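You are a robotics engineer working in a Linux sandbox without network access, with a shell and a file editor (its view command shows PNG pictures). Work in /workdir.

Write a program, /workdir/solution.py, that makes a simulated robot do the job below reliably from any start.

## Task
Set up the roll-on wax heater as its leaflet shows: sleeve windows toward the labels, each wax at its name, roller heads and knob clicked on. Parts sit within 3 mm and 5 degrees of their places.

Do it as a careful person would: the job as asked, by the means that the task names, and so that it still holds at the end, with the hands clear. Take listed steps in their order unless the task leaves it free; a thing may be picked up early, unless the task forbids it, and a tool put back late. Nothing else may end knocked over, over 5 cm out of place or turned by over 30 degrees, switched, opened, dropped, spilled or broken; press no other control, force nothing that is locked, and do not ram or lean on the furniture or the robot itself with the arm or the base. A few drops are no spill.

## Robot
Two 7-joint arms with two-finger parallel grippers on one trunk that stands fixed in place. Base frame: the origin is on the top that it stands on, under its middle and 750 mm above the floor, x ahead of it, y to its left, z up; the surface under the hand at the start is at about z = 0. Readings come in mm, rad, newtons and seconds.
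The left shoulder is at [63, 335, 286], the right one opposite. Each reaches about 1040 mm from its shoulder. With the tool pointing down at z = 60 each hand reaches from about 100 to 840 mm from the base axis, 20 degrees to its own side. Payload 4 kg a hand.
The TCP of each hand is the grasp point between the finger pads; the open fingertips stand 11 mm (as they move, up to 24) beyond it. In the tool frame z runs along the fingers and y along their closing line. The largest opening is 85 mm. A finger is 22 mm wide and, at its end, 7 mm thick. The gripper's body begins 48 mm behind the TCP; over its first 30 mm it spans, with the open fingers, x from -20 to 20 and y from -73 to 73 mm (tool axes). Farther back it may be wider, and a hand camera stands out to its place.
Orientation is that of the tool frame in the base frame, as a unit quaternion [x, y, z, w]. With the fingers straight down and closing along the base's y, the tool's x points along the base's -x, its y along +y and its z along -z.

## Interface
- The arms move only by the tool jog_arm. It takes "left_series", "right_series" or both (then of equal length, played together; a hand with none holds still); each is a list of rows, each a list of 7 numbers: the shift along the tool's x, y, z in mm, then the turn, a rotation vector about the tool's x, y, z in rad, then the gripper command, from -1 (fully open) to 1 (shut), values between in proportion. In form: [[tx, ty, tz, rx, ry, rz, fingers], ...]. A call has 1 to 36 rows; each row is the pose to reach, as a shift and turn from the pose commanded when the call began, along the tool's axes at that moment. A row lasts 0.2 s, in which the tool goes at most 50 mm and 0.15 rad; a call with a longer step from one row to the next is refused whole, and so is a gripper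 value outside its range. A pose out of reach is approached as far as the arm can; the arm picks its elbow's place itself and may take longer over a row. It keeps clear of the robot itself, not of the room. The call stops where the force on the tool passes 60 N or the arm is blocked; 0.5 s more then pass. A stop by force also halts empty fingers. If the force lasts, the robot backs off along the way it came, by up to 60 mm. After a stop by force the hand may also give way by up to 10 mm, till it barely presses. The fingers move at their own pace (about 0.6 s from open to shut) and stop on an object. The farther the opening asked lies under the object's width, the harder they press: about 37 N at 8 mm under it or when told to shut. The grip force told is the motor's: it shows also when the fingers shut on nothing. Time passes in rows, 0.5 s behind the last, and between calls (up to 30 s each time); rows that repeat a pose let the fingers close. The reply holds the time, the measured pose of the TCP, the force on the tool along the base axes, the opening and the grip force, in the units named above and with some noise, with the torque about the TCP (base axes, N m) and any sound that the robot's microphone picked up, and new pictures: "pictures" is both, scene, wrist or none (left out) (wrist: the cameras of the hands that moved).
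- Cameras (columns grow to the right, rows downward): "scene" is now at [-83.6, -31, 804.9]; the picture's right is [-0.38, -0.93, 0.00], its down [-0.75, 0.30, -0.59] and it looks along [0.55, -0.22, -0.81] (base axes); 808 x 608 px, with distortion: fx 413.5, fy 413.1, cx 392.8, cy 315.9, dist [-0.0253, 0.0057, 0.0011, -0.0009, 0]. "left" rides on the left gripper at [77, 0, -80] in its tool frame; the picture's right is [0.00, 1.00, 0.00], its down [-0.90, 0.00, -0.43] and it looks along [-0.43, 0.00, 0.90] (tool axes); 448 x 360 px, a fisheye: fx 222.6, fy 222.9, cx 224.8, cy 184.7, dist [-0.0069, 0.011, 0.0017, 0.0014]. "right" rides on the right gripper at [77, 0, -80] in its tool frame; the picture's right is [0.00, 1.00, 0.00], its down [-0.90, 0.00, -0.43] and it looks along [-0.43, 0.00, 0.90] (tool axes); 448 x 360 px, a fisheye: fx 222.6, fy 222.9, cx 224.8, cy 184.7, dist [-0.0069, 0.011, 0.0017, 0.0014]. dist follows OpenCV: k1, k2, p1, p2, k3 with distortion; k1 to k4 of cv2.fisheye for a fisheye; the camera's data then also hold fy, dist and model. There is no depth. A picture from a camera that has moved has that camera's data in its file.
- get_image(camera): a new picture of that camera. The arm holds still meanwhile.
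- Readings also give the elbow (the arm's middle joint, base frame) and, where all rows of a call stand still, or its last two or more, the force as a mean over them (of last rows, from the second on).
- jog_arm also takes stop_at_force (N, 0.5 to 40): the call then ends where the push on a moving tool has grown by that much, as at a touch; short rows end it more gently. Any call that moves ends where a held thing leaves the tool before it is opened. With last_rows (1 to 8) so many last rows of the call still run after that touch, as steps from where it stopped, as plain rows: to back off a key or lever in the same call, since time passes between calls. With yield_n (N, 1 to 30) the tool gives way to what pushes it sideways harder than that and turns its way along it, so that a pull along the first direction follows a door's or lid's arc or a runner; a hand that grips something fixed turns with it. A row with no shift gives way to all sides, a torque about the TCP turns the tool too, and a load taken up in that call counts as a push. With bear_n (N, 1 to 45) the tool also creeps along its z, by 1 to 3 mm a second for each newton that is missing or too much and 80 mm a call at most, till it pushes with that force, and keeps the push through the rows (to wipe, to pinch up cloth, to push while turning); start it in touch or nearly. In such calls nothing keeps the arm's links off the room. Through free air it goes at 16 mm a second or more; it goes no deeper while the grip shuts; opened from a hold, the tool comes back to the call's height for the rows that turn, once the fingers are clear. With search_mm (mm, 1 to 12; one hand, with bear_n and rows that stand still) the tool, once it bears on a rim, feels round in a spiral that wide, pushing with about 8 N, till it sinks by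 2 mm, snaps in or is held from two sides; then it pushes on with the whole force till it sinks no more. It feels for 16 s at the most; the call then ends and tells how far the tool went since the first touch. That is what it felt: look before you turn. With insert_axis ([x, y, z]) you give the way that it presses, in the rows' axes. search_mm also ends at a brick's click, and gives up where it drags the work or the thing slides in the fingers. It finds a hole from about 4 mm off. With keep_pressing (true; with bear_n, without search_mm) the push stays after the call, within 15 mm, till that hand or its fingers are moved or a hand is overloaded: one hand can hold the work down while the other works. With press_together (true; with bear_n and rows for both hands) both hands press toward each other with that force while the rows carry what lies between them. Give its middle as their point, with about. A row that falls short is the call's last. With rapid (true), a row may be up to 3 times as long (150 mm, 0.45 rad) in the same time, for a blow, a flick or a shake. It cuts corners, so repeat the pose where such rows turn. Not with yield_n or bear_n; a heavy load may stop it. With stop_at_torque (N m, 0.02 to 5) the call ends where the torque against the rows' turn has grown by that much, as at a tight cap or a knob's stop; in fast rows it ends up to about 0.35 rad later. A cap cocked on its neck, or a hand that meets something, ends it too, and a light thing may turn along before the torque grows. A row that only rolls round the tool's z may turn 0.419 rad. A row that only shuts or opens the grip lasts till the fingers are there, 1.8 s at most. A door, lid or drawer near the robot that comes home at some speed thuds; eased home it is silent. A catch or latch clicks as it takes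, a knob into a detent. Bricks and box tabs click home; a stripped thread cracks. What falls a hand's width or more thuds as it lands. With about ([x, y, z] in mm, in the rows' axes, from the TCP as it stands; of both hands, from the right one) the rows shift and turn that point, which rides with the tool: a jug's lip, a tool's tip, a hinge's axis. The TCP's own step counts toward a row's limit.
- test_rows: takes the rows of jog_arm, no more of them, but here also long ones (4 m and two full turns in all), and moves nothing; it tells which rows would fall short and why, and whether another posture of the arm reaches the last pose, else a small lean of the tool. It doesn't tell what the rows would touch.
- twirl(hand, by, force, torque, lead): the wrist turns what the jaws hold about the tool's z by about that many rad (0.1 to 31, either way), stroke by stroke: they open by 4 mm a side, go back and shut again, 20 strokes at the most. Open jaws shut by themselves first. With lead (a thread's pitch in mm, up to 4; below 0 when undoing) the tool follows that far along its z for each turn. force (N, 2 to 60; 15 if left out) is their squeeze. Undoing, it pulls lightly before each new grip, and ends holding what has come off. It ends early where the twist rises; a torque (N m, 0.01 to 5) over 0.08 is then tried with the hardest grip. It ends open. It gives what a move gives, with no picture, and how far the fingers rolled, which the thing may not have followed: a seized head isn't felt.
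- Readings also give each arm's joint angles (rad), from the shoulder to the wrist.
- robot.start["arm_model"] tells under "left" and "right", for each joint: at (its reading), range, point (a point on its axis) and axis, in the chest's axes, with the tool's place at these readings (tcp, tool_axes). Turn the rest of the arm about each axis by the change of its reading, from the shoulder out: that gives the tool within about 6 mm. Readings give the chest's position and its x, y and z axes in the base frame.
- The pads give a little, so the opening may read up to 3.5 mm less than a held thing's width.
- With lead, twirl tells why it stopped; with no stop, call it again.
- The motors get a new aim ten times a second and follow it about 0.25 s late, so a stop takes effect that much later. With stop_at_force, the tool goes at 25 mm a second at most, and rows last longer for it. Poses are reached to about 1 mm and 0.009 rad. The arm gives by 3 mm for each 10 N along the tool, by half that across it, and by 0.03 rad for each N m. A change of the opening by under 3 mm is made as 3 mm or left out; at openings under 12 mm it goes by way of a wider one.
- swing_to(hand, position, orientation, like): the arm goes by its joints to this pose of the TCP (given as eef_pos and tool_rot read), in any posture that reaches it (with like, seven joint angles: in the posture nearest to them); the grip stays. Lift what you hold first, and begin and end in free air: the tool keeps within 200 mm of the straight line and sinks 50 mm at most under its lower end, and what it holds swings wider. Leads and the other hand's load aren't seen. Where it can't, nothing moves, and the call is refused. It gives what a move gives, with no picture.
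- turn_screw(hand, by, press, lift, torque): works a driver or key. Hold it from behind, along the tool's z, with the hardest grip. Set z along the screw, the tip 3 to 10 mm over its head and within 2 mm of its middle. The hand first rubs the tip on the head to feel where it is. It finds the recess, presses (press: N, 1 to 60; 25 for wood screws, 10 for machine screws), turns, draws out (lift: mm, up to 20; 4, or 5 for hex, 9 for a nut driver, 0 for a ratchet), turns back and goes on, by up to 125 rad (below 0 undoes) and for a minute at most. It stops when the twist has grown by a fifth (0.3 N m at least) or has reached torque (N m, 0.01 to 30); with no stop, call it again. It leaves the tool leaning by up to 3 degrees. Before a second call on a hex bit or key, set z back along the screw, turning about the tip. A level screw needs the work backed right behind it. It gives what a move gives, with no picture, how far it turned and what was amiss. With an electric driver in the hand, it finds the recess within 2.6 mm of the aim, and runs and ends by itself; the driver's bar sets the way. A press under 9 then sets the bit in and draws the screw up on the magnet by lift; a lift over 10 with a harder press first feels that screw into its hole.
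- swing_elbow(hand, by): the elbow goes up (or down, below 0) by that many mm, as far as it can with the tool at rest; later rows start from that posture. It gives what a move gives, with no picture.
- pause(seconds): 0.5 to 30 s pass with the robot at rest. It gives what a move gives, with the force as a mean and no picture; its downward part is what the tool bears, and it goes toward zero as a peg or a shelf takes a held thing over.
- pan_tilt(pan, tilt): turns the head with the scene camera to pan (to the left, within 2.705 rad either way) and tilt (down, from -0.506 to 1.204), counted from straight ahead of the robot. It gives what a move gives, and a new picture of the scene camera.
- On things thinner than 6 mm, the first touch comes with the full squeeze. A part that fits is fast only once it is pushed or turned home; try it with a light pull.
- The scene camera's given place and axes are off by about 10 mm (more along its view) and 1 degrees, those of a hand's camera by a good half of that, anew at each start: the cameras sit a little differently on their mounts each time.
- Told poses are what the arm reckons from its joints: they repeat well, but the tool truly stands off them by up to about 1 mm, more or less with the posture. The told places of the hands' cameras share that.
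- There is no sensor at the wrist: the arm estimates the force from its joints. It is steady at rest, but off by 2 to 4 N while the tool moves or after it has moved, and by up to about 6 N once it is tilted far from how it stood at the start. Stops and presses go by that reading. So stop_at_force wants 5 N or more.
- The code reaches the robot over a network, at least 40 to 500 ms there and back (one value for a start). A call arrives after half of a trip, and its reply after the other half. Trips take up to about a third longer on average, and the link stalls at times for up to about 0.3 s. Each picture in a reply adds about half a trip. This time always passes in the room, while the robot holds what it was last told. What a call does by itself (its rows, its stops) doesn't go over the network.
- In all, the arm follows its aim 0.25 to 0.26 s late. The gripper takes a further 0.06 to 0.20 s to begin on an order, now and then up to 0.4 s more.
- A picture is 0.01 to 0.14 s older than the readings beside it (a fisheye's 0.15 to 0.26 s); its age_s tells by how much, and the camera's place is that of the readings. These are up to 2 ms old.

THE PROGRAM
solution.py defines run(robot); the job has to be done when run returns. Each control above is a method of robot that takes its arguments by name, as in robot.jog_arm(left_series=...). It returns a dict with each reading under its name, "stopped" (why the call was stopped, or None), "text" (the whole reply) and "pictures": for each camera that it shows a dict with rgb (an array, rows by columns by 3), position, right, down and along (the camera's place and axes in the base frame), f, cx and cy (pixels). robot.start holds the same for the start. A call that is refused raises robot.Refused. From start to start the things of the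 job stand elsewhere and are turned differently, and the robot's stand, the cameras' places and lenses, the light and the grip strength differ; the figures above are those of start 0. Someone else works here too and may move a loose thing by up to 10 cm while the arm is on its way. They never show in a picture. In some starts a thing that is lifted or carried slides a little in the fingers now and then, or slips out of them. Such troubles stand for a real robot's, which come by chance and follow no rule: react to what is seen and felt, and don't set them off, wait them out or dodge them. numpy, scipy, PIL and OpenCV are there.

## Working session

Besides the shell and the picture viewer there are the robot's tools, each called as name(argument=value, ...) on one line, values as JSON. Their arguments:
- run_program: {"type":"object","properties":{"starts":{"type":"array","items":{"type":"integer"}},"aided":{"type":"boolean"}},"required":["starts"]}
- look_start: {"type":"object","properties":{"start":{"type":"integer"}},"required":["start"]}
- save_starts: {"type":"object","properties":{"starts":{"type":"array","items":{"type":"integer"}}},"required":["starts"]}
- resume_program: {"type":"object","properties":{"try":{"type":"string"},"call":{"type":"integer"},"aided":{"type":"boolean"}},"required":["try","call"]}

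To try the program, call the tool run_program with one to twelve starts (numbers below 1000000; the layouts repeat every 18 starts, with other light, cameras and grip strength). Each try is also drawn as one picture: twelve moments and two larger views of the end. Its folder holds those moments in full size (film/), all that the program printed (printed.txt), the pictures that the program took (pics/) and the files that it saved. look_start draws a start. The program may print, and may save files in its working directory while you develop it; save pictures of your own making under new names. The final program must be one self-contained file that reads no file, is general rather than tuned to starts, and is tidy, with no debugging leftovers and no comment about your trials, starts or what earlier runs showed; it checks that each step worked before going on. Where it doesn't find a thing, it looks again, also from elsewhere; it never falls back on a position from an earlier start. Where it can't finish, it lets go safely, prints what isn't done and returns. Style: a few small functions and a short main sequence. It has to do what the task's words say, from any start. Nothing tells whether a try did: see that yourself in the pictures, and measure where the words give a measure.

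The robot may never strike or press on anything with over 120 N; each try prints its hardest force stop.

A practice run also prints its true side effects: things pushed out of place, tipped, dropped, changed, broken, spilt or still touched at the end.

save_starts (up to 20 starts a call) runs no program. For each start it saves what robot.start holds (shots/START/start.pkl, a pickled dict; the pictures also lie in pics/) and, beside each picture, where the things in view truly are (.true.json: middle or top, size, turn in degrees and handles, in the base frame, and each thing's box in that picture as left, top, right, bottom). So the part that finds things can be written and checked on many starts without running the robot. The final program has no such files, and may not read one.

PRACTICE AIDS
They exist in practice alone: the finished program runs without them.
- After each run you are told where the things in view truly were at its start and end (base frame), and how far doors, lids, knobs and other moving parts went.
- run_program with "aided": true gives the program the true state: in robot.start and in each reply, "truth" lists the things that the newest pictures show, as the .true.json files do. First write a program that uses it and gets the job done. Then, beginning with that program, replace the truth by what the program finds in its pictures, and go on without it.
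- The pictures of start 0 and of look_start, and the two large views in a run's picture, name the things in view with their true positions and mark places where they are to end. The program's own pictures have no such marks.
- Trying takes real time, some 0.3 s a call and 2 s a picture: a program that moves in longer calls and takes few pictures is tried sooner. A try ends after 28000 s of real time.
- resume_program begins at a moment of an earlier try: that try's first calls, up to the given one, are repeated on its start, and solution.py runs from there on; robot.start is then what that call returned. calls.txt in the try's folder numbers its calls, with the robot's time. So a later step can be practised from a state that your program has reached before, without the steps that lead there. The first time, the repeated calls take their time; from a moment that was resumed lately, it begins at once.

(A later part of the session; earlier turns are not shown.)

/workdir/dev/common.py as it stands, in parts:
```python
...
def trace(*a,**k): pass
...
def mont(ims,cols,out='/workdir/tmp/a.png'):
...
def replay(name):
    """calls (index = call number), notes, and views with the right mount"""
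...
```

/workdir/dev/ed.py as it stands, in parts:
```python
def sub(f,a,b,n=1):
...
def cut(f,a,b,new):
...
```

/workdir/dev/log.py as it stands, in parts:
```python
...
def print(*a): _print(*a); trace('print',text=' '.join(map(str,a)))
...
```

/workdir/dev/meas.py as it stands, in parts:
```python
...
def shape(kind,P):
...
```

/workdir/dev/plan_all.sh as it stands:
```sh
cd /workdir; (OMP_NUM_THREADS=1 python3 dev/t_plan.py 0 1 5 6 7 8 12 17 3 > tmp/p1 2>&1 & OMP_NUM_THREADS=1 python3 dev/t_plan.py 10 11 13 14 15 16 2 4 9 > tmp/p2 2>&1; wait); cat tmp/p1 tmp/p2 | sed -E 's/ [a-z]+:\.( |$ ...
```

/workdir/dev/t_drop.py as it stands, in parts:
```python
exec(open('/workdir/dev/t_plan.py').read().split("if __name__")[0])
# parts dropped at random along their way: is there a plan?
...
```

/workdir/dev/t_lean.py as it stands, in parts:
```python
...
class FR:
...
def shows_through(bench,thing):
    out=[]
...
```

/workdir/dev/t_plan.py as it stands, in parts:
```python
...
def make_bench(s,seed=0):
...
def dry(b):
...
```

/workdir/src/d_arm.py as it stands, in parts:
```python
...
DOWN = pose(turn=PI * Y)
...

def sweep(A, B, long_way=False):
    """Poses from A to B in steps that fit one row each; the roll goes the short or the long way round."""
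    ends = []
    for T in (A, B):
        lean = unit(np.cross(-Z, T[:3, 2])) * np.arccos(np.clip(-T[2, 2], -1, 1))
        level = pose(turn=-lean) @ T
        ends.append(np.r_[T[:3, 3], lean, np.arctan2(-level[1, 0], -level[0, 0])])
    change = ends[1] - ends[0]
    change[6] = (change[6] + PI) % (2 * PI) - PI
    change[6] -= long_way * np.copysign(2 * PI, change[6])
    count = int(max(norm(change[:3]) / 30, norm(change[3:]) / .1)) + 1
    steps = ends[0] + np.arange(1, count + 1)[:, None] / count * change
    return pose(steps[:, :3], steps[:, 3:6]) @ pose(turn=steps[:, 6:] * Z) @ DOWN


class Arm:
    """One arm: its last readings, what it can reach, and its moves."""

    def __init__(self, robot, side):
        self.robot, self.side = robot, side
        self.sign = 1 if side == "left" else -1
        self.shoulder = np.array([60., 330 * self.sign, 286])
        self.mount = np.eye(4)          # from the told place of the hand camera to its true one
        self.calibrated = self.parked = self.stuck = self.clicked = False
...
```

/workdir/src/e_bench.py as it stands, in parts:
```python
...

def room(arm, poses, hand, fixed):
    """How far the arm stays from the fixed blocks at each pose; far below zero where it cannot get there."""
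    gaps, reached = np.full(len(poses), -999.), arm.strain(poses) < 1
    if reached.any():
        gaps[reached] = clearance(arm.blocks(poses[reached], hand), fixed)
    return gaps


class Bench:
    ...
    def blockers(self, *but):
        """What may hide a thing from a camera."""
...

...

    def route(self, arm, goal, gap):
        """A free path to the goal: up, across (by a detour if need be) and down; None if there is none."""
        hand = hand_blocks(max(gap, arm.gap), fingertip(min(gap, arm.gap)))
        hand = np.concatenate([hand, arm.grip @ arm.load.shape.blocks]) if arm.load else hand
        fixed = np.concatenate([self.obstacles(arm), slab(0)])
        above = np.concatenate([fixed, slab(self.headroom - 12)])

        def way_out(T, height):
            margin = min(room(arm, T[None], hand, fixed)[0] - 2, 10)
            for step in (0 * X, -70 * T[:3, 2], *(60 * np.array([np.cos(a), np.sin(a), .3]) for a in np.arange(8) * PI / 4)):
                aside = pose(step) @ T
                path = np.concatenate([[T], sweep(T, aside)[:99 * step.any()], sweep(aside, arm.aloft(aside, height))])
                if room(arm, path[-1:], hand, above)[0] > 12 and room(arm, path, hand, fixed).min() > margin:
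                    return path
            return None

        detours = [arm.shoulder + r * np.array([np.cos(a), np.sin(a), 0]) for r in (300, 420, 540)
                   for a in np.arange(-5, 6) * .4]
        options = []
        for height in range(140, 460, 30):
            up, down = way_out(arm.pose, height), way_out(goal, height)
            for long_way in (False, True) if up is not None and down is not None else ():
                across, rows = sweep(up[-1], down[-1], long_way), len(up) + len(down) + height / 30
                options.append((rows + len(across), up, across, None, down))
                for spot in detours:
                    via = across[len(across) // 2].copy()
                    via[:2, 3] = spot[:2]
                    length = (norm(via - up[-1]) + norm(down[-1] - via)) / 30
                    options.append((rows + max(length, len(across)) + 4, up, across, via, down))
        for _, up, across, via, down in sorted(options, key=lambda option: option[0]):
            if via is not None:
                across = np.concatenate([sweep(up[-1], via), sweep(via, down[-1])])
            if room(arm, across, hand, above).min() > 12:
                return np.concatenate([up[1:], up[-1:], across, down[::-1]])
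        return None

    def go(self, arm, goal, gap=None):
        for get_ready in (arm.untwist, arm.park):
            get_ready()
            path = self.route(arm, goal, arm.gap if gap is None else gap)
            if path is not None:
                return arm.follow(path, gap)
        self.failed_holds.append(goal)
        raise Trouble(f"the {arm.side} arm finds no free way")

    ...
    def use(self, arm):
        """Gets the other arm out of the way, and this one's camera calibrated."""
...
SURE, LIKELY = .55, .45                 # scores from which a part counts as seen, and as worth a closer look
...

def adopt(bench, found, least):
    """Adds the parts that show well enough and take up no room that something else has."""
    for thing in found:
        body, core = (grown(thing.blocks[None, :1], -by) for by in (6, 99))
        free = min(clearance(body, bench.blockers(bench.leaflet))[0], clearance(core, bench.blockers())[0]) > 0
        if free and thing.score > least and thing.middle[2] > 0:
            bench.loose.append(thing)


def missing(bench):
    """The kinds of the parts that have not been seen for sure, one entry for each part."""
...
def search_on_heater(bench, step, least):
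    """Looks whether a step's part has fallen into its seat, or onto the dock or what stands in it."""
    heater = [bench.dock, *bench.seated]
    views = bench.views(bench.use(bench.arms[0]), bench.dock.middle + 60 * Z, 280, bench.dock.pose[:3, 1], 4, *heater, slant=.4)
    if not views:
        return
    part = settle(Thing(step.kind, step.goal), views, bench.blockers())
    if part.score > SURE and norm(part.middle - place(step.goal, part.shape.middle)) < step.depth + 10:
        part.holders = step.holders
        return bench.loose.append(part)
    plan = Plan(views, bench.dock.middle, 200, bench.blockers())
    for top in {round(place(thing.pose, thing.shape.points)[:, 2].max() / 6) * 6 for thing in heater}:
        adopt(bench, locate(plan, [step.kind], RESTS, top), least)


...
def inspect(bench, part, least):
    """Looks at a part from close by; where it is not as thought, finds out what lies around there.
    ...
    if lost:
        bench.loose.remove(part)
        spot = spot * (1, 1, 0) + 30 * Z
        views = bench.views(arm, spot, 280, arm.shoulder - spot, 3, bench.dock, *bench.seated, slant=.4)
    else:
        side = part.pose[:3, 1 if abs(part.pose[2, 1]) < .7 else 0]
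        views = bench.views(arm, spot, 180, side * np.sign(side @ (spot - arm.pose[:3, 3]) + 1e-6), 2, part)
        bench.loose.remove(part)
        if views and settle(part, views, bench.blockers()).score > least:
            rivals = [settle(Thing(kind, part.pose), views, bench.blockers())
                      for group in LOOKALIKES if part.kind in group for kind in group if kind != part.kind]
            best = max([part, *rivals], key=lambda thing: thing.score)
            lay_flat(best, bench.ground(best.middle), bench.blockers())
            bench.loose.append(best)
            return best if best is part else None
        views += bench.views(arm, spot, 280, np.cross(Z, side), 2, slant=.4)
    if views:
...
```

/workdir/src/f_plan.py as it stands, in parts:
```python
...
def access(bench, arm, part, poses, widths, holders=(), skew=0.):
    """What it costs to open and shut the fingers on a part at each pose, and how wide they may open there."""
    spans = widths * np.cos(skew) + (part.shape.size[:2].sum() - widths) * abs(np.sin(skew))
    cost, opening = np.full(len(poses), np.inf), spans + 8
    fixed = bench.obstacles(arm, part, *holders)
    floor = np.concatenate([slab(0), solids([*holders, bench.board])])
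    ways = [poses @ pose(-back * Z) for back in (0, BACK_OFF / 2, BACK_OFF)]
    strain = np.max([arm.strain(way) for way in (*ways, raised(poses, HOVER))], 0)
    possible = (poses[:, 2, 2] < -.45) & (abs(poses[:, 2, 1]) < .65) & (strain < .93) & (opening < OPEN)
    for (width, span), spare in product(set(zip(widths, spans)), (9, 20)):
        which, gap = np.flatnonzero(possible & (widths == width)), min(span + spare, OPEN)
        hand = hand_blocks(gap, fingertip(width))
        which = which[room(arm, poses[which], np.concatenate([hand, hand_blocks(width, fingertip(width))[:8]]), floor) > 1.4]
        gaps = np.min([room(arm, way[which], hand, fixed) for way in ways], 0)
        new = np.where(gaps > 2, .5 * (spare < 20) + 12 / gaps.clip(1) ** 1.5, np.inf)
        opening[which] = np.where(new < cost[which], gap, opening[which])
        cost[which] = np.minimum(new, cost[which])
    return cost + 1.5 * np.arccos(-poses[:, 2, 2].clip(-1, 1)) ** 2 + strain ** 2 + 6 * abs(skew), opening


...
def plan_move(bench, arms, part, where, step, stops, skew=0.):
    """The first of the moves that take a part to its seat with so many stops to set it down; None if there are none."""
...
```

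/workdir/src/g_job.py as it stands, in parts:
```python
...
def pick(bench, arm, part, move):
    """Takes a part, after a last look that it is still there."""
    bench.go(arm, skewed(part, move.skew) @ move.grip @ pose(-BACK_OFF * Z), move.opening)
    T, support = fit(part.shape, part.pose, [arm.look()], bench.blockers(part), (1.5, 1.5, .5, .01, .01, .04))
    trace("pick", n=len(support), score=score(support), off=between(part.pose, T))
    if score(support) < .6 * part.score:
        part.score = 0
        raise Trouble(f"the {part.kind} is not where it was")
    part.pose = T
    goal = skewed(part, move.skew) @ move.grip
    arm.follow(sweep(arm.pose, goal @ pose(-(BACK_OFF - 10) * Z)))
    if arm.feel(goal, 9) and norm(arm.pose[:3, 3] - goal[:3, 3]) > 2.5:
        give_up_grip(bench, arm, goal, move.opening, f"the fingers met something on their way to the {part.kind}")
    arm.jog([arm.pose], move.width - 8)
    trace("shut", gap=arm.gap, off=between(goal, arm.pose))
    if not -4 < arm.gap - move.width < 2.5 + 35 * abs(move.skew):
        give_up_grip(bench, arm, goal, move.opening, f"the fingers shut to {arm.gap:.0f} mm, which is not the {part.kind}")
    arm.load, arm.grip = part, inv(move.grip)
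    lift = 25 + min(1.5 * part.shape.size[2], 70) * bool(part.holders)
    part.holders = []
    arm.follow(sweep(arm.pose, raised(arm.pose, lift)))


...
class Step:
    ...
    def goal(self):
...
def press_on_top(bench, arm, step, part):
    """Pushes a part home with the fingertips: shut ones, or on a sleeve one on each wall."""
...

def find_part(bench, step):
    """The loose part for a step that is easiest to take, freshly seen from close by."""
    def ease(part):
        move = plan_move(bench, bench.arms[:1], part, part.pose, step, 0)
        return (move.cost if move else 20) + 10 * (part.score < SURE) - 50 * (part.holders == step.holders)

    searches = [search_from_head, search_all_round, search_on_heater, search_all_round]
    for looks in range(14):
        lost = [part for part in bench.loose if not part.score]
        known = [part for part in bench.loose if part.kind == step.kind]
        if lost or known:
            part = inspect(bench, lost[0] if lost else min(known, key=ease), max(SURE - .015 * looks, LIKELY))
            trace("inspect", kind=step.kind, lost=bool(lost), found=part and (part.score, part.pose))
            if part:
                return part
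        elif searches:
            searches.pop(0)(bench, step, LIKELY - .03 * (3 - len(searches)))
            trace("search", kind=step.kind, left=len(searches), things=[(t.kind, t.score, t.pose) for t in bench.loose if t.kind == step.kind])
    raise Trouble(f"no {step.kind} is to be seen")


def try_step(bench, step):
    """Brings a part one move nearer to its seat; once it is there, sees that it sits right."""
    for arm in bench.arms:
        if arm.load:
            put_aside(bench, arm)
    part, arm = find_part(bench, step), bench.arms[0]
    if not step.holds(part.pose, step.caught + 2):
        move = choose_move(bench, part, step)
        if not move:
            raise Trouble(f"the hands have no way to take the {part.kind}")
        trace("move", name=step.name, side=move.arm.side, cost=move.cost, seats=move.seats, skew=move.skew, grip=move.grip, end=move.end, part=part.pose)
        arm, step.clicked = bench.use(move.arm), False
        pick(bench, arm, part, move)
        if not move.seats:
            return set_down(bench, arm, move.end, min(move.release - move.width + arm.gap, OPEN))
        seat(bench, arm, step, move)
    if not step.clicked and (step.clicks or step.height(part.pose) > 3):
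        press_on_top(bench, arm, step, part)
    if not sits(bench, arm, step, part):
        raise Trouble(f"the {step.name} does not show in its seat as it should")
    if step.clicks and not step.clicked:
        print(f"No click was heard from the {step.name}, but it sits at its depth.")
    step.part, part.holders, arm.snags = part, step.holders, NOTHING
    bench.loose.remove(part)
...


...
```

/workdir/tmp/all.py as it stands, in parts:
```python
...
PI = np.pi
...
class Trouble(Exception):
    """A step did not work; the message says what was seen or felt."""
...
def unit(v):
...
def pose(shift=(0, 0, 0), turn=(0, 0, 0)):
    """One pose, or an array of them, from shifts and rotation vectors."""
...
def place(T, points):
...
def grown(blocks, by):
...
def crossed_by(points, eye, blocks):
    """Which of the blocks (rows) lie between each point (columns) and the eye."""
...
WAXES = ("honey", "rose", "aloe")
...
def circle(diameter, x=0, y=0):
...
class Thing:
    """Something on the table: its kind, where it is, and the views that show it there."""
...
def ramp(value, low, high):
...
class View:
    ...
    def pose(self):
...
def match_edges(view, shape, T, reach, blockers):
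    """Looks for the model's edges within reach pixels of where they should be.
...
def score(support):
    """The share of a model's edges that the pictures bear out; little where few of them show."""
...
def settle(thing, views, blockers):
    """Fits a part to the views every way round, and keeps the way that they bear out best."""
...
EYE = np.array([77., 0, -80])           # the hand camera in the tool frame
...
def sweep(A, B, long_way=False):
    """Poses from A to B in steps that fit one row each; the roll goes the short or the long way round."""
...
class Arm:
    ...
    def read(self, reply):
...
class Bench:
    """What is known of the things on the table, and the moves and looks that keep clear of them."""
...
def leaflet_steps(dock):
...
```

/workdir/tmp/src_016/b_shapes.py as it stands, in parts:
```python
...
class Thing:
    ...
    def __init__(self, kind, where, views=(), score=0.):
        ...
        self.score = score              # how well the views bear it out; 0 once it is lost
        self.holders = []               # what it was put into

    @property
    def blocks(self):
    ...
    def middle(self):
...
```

```bash
cd /workdir && rm -rf tmp/src_017 && cp -r src tmp/src_017 && python3 - <<'E'
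exec(open('dev/ed.py').read())
# A: keep the hand camera off whatever soft thing lies on the table
sub('f_plan.py',"""    return cost + 1.5 * np.arccos(-poses[:, 2, 2].clip(-1, 1)) ** 2 + strain ** 2 + 6 * abs(skew), opening
""","""    low_camera = ramp(poses[:, 2] @ np.r_[EYE, 1], 75, 25)
    return cost + 1.5 * np.arccos(-poses[:, 2, 2].clip(-1, 1)) ** 2 + strain ** 2 + 2 * low_camera + 6 * abs(skew), opening
""")
# B
sub('g_job.py',"""    if score(support) < .6 * part.score:
        part.score = 0
""","""    if score(support) < .45 * part.score:
        part.score = 0
        bench.failed_holds.append(part.pose @ move.grip)
""")
# C
cut('e_bench.py',"        detours = [arm.shoulder","        for _, up, across, via, down in sorted","""        def risk(*corners):
            \"\"\"The length of a way, in rows, from which a load could fall on or behind the heater.\"\"\"
            if not arm.load:
                return 0
            spots = np.array([(T @ arm.grip)[:3, 3] for T in corners])
            spots = np.concatenate([np.linspace(a, b, int(norm(b - a) / 10) + 1) for a, b in zip(spots, spots[1:])])
            return sum(ramp(level_distance(spots, thing), 70, 0).sum() / 3 for thing in (self.dock, self.leaflet))

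        detours = [centre + r * np.array([np.cos(a), np.sin(a), 0]) for a in np.arange(-7, 8) * .4
                   for centre, r in ((arm.shoulder, 300), (arm.shoulder, 420), (arm.shoulder, 540), (goal[:3, 3], 130))]
        options = []
        for height in range(140, 460, 30):
            up, down = way_out(arm.pose, height), way_out(goal, height)
            for long_way in (False, True) if up is not None and down is not None else ():
                across, rows = sweep(up[-1], down[-1], long_way), len(up) + len(down) + height / 30
                options.append((rows + len(across) + 4 * risk(up[-1], down[-1]), up, across, None, down))
                for spot in detours:
                    via = across[len(across) // 2].copy()
                    via[:2, 3] = spot[:2]
                    length = (norm(via - up[-1]) + norm(down[-1] - via)) / 30
                    options.append((rows + max(length, len(across)) + 4 + 4 * risk(up[-1], via, down[-1]), up, across, via, down))
""")
sub('e_bench.py',"""def room(arm, poses, hand, fixed):""","""def level_distance(points, thing):
    \"\"\"How far points lie, seen from above, from the oblong that an upright thing covers.\"\"\"
    own, points = thing.shape.points[:, :2], place(inv(thing.pose), points)[:, :2]
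    return norm(points - points.clip(own.min(0), own.max(0)), axis=1)


def room(arm, poses, hand, fixed):""")
# D
sub('g_job.py',"""    if not step.clicked and (step.clicks or step.height(part.pose) > 3):
        press_on_top(bench, arm, step, part)
""","""    if not step.clicked and (step.clicks or step.height(part.pose) > 3):
        arm = bench.use(bench.arms[0])
        press_on_top(bench, arm, step, part)
""")
# E
sub('e_bench.py','''def adopt(bench, found, least):
    """Adds the parts that show well enough and take up no room that something else has."""
''','''def shows_through(bench, thing):
    """Whether edges of the heater show that a thing would hide if it really lay there."""
    behind = [np.empty(0)]
    for view, other in product(thing.views, (bench.dock, *bench.seated)):
        points, *_, support = match_edges(view, other.shape, other.pose, 1.5, bench.blockers(other, thing))
        behind.append(support[crossed_by(points, view.pose[:3, 3], grown(thing.blocks, -1.5)).any(0)])
    return score(np.concatenate(behind)) > .4


def adopt(bench, found, least):
    """Adds the parts that show well enough and take up no room that something else has."""
''')
sub('e_bench.py',"if free and thing.score > least and thing.middle[2] > 0:","if free and thing.score > least and thing.middle[2] > 0 and not shows_through(bench, thing):")
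sub('e_bench.py',"        if views and settle(part, views, bench.blockers()).score > least:","        if views and settle(part, views, bench.blockers()).score > least and (part.holders or not shows_through(bench, part)):")
sub('e_bench.py',"""    if part.score > SURE and norm(part.middle - place(step.goal, part.shape.middle)) < step.depth + 10:
        part.holders""","""    if (part.score > SURE and norm(part.middle - place(step.goal, part.shape.middle)) < step.depth + 10
            and all(other.holders != step.holders for other in bench.loose)):
        part.holders""")
# G
sub('b_shapes.py',"""        self.holders = []               # what it was put into
""","""        self.holders = []               # what it was put into
        self.tries = 0                  # how often it was chosen for a move
""")
cut('g_job.py',"def find_part","def try_step",'''def find_part(bench, step):
    """The loose part for a step that is easiest to take, freshly seen from close by."""
    def ease(part):
        move = plan_move(bench, bench.arms[:1], part, part.pose, step, 0)
        on_heater = level_distance(part.middle[None], bench.dock)[0] == 0
        return ((move.cost if move else 20) + 10 * (part.score < SURE) + 8 * max(part.tries - 2, 0)
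                - 20 * on_heater - 50 * (part.holders == step.holders))

    def known():
        return [part for part in bench.loose if part.kind == step.kind]

    searches = [search_from_head, search_all_round, search_on_heater, search_all_round]
    if step.tries > 4 and step.kind in missing(bench) or min((part.tries for part in known()), default=0) > 3:
        searches[step.tries % 4](bench, step, LIKELY)
    for looks in range(14):
        lost, least = next((part for part in bench.loose if not part.score), None), max(SURE - .015 * looks, LIKELY)
        if lost:
            inspect(bench, lost, least)
            if step.kind in missing(bench) and level_distance(lost.middle[None], bench.dock)[0] < 120:
                search_on_heater(bench, step, LIKELY)
            trace("lost", kind=step.kind, things=[(t.kind, t.score, t.pose) for t in known()])
        elif known():
            part = inspect(bench, min(known(), key=ease), least)
            trace("inspect", kind=step.kind, found=part and (part.score, part.pose))
            if part:
                part.tries += 1
                return part
        elif searches:
            searches.pop(0)(bench, step, LIKELY - .03 * (3 - len(searches)))
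            trace("search", kind=step.kind, left=len(searches), things=[(t.kind, t.score, t.pose) for t in known()])
    raise Trouble(f"no {step.kind} is to be seen")


''')
E
./build.sh; cat dev/notes.py | head -30
```

```text
built
import sys,pickle,numpy as np
def notes(f):
    with open(f,'rb') as h:
        while True:
            try: n,a,r=pickle.load(h)
            except Exception: break
            if n=='note': yield a,r
def fmt(k,v):
    if k=='off': return '[%s | %s]'%(' '.join('%.1f'%x for x in v[:3]),' '.join('%.1f'%x for x in np.degrees(v[3:])))
    if k=='things': return '\n   '+'\n   '.join('%s %.2f %s yaw %.0f tilt %.0f'%(a,b,T[:3,3].round(),np.degrees(np.arctan2(T[1,0],T[0,0])),np.degrees(np.arccos(np.clip(T[2,2],-1,1)))) for a,b,T in v)
    if k=='found': return 'None' if not v else '%.2f '%v[0]+fmt('',v[1])
    if isinstance(v,np.ndarray) and v.shape==(4,4): return '%s y%.0f t%.0f'%(v[:3,3].round(1),np.degrees(np.arctan2(v[1,0],v[0,0])),np.degrees(np.arccos(np.clip(v[2,2],-1,1))))
    if isinstance(v,(float,np.floating)): return '%.2f'%v
    return str(v)
if __name__=='__main__':
    np.set_printoptions(suppress=True)
    lo,hi=(int(sys.argv[2]),int(sys.argv[3])) if len(sys.argv)>3 else (0,1e9); tags=sys.argv[4].split(',') if len(sys.argv)>4 else None
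    for tag,d in notes('/workdir/runs/%s/log.pkl'%sys.argv[1]):
        if lo<=d['call']<=hi and (not tags or tag in tags): print(d['call'],tag,' '.join('%s=%s'%(k,fmt(k,v)) for k,v in d.items() if k not in('call','cpu')))
```

```bash
cd /workdir && time sh dev/plan_all.sh | cut -c1-260
```

```text
0 ro:[3.9 45>45 w50]. al:[6.2 0>0 w50][3.8 45>45 w50].(5s) 
1 al:[5.2 35>60 w50]. co:[6.5 0>0 w56 o9/9] 
5 sl:[2.8 30>30 w38]. sl:[16.7 45>45 w62 o9/9][5.8 45>45 w62].(5s) al:[3.8 45>45 w50]. 
6 kn:[7.0 14>45 w30 o20/9]. 
7 kn:[5.4 30>30 w30 o9/20].(4s) al:[5.7 0>0 w50][4.1 45>45 w50].(9s) co:[4.0 30>30 w56]. 
8 kn:[4.5 30>30 w30].(5s) sl:S0.20[8.6 60>60 w38]. ho:[4.9 0>0 w26][3.7 30>60 w26].(8s) ro:[3.7 30>60 w26]. al:[5.0 30>60 w50]. co:[4.0 30>30 w56]. co:[6.4 0>0 w56 o9/9]
12 
17 
3 
10 sl:S0.50[6.8 30>30 w38 o45/20]. ro:[6.0 15>15 w26][3.7 30>60 w26].(5s) al:[5.4 30>60 w50]. 
11 kn:[OTHER 5.8 15>15 w30] co:[8.0 45>45 w56]. co:[7.8 45>45 w56 o9/20]. co:[OTHER 5.5 2>15 w56].
13 ho:[8.3 15>15 w50][5.1 30>60 w50]. 
14 sl:S0.35[6.7 45>45 w38 o27/20]. al:[5.7 35>60 w50]. 
15 kn:[4.0 15>30 w30].(5s) sl:[2.0 21>30 w38]. 
16 ho:[5.5 29>60 w50]. 
2 sl:[2.8 30>30 w62]. 
4 sl:[2.9 15>15 w62]. 
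9 
real	1m36.209s
user	2m41.423s
sys	0m3.031s
```

```bash
cd /workdir && cat > dev/t_through.py <<'E'
exec(open('/workdir/dev/t_lean.py').read().split("LEANS=")[0])
for name in sys.argv[1:]:
    calls,N,V,arms=replay(name); b=Bench(FR(calls[0][2])); st=[d for t,d in N if t=='stock'][0]
    th=[Thing(k,T,score=s) for k,s,T in st['things']]; b.dock,b.leaflet,b.board=th[0],th[1],th[-1]
    read_labels=lambda d: WAXES
    steps=leaflet_steps(b.dock); out=[]
    for t,d in N:
        if t=='move': step=[s for s in steps if s.name==d['name']][0]
        if t=='check' and not step.part: step.part=Thing(step.kind,step.goal,score=.7); b.seated.append(step.part)
        if t=='inspect' and d['found']:
            cs=[c for c in V if c<=d['call']][-2:]
            s=shows_through(b,Thing(d['kind'],d['found'][1],[V[c] for c in cs]))
            if len(s): out.append('%s %d:%.2f'%(d['kind'],len(s),score(s)))
    print(name,out,flush=True)
E
python3 dev/t_through.py 017_start36 017_start37 017_start38 017_start39 017_start40 017_start43 017_start44 017_start45 017_start47 017_start49 016_start16 016_start8
```

```text
017_start36 ['honey 13:0.09', 'rose 34:0.10', 'aloe 17:0.06']
017_start37 []
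017_start38 []
017_start39 []
017_start40 []
017_start43 []
017_start44 ['honey 19:0.05']
017_start45 ['aloe 26:0.12']
017_start47 ['knob 1:0.13']
017_start49 []
016_start16 []
016_start8 ['honey 16:0.06']
```

```bash
cd /workdir && cat > dev/t_route.py <<'E'
exec(open('/workdir/dev/t_plan.py').read().split("if __name__")[0])
ims=[]
for s in map(int,sys.argv[1:]):
    b=make_bench(s); paths=[]; r0=b.route; ts=[]
    def route(a,g,gap):
        t0=time.time(); p=r0(a,g,gap); ts.append(time.time()-t0)
        if a.load and p is not None: paths.append((p@a.grip)[:,:3,3])
        return p
    b.route=route; dry(b); D=inv(b.dock.pose)
    im=np.full((400,600,3),255,np.uint8); px=lambda p:(place(D,p)[:,:2]*(.6,-.6)+(300,170)).astype(np.int32)
    for t in (b.dock,b.leaflet,b.board): cv2.polylines(im,[cv2.convexHull(px(place(t.pose,t.shape.points)))],True,(0,0,0))
    for i,p in enumerate(paths): cv2.polylines(im,[px(p)],False,[(255,0,0),(0,160,0),(0,0,255)][i%3])
    for a in b.arms: cv2.circle(im,tuple(map(int,px(a.shoulder[None])[0])),30,(0,0,0))
    cv2.putText(im,'%d %.1fs'%(s,max(ts)),(5,20),0,.6,(0,0,0)); ims.append(im)
mont(ims,2)
E
python3 dev/t_route.py 6 5 16 11
```

```text
(no output)
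```

View /workdir/tmp/a.png

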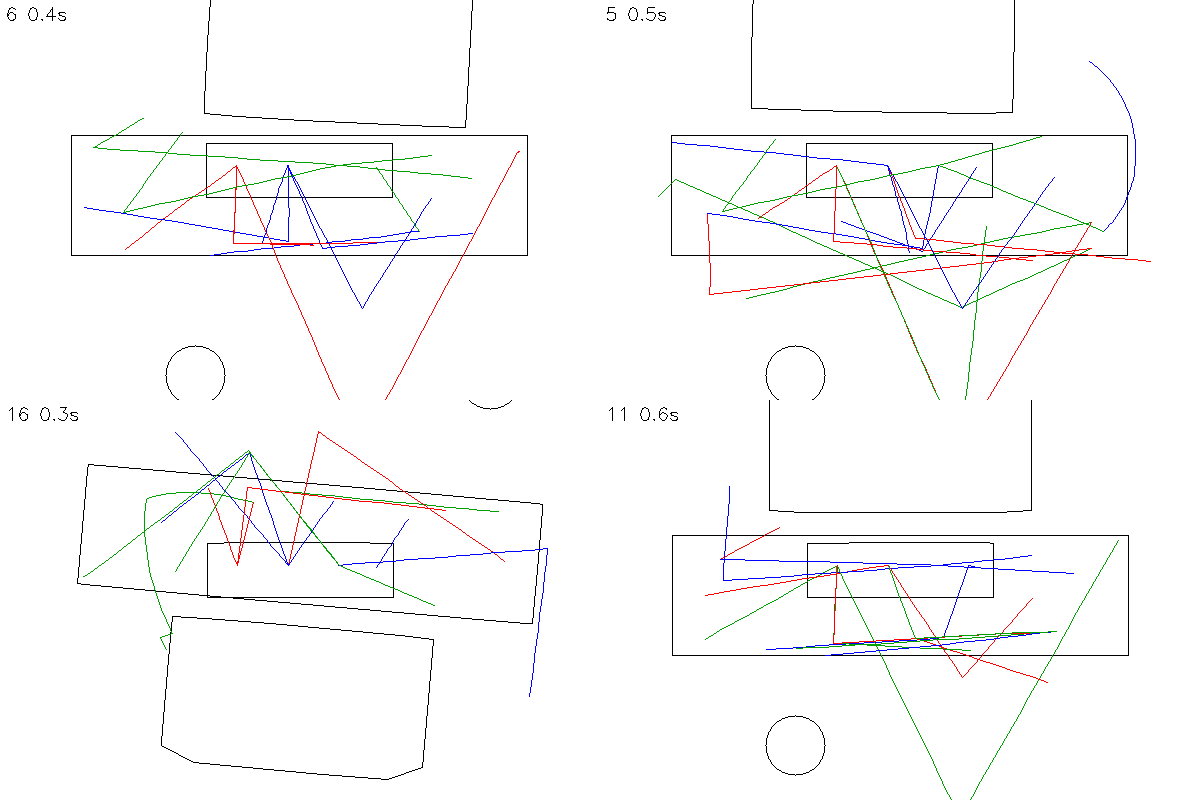

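```bash
cd /workdir && python3 - <<'E'
exec(open('dev/ed.py').read())
cut('d_arm.py',"def sweep(","class Arm",'''def sweep(A, B, long_way=False, via=()):
    """Poses from A to B, over the spots via, in steps that fit one row each; the roll goes the short or the long way."""
    ends = []
    for T in (A, B):
        lean = unit(np.cross(-Z, T[:3, 2])) * np.arccos(np.clip(-T[2, 2], -1, 1))
        level = pose(turn=-lean) @ T
        ends.append(np.r_[T[2, 3], lean, np.arctan2(-level[1, 0], -level[0, 0])])
    change = ends[1] - ends[0]
    change[4] = (change[4] + PI) % (2 * PI) - PI
    change[4] -= long_way * np.copysign(2 * PI, change[4])
    spots = np.array([A[:2, 3], *via, B[:2, 3]])
    gone = np.r_[0, np.cumsum(norm(np.diff(spots, axis=0), axis=1) + 1e-9)]
    count = int(max(np.hypot(gone[-1], change[0]) / 30, norm(change[1:]) / .1)) + 1
    shares = np.arange(1, count + 1) / count
    steps = ends[0] + shares[:, None] * change
    x, y = (np.interp(shares * gone[-1], gone, column) for column in spots.T)
    return pose(np.c_[x, y, steps[:, 0]], steps[:, 1:4]) @ pose(turn=steps[:, 4:] * Z) @ DOWN


''')
cut('e_bench.py',"        def risk(*corners):","    def go(self",'''        detours, options = self.detours(arm, goal), []
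        for height in range(140, 460, 30):
            up, down = way_out(arm.pose, height), way_out(goal, height)
            for long_way in (False, True) if up is not None and down is not None else ():
                rows, turning = len(up) + len(down) + height / 30, len(sweep(up[-1], down[-1], long_way))
                options += [(rows + max(length, turning) + toll, up, long_way, via, down) for via, length, toll in detours]
        for _, up, long_way, via, down in sorted(options, key=lambda option: option[0]):
            across = sweep(up[-1], down[-1], long_way, via)
            if room(arm, across, hand, above).min() > 12:
                return np.concatenate([up[1:], up[-1:], across, down[::-1]])
        return None

''')
sub('e_bench.py','''    def route(self, arm, goal, gap):''','''    def detours(self, arm, goal):
        """Ways across to the goal: the spots passed, the length in rows, and a toll for carrying a load over the heater."""
        dock, ends = self.dock.pose, np.array([arm.pose[:3, 3], goal[:3, 3]])
        lanes = [place(dock, place(inv(dock), ends[first:]) * X + y * Y)[:, :2] for y in (-120, 120) for first in (0, 1)]
        arcs = [[arm.shoulder[:2] + r * np.array([np.cos(a), np.sin(a)])] for r in (300, 420, 540) for a in np.arange(-5, 6) * .4]
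        ways = []
        for via in [[], *lanes, *arcs]:
            spots = sweep(pose(ends[0]) @ DOWN, pose(ends[1] * (1, 1, 0) + ends[0] * Z) @ DOWN, via=via)[:, :3, 3]
            over = sum(ramp(level_distance(spots, thing), 70, 0).sum() for thing in (self.dock, self.leaflet) if arm.load)
            ways.append((via, len(spots), 3 * over + 3 * (len(via) > 0)))
        return ways

    def route(self, arm, goal, gap):''')
E
./build.sh; python3 dev/t_route.py 6 5 16 11
```

```text
built
```

View /workdir/tmp/a.png

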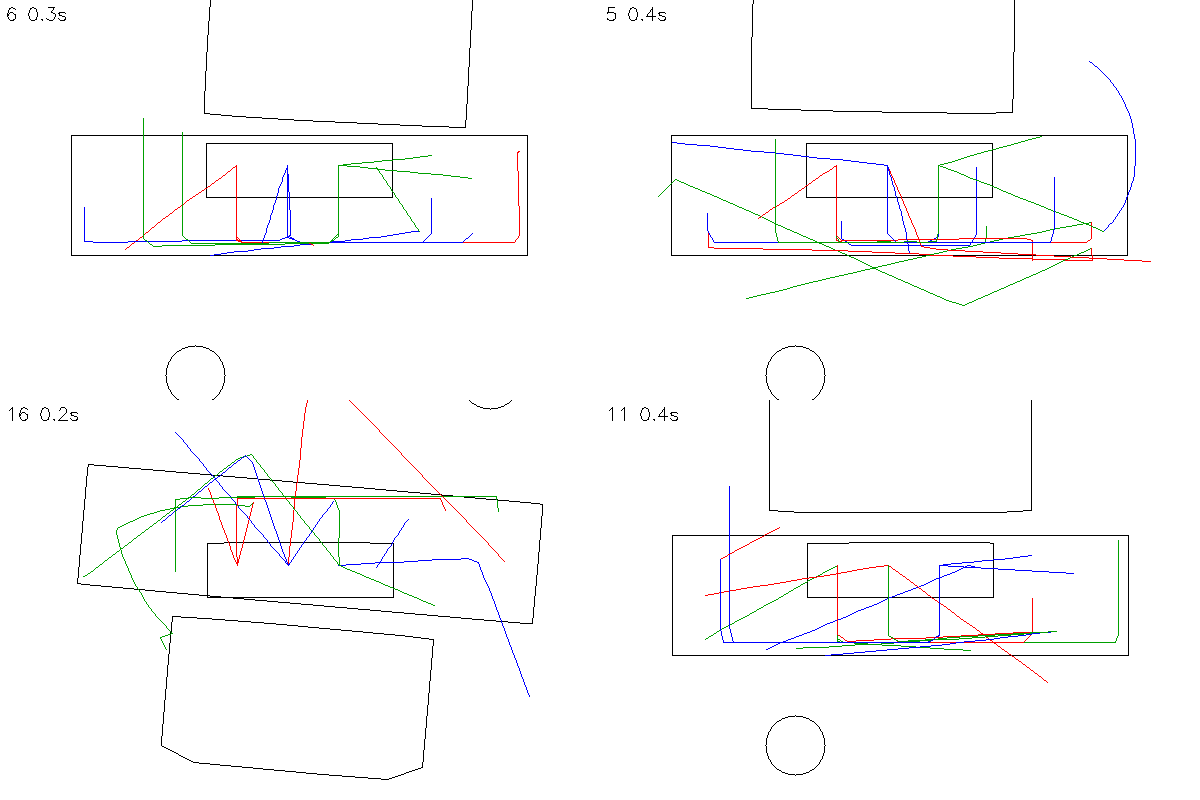

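```bash
cd /workdir && sh dev/plan_all.sh | grep -c "NO"
```

```text
0
```

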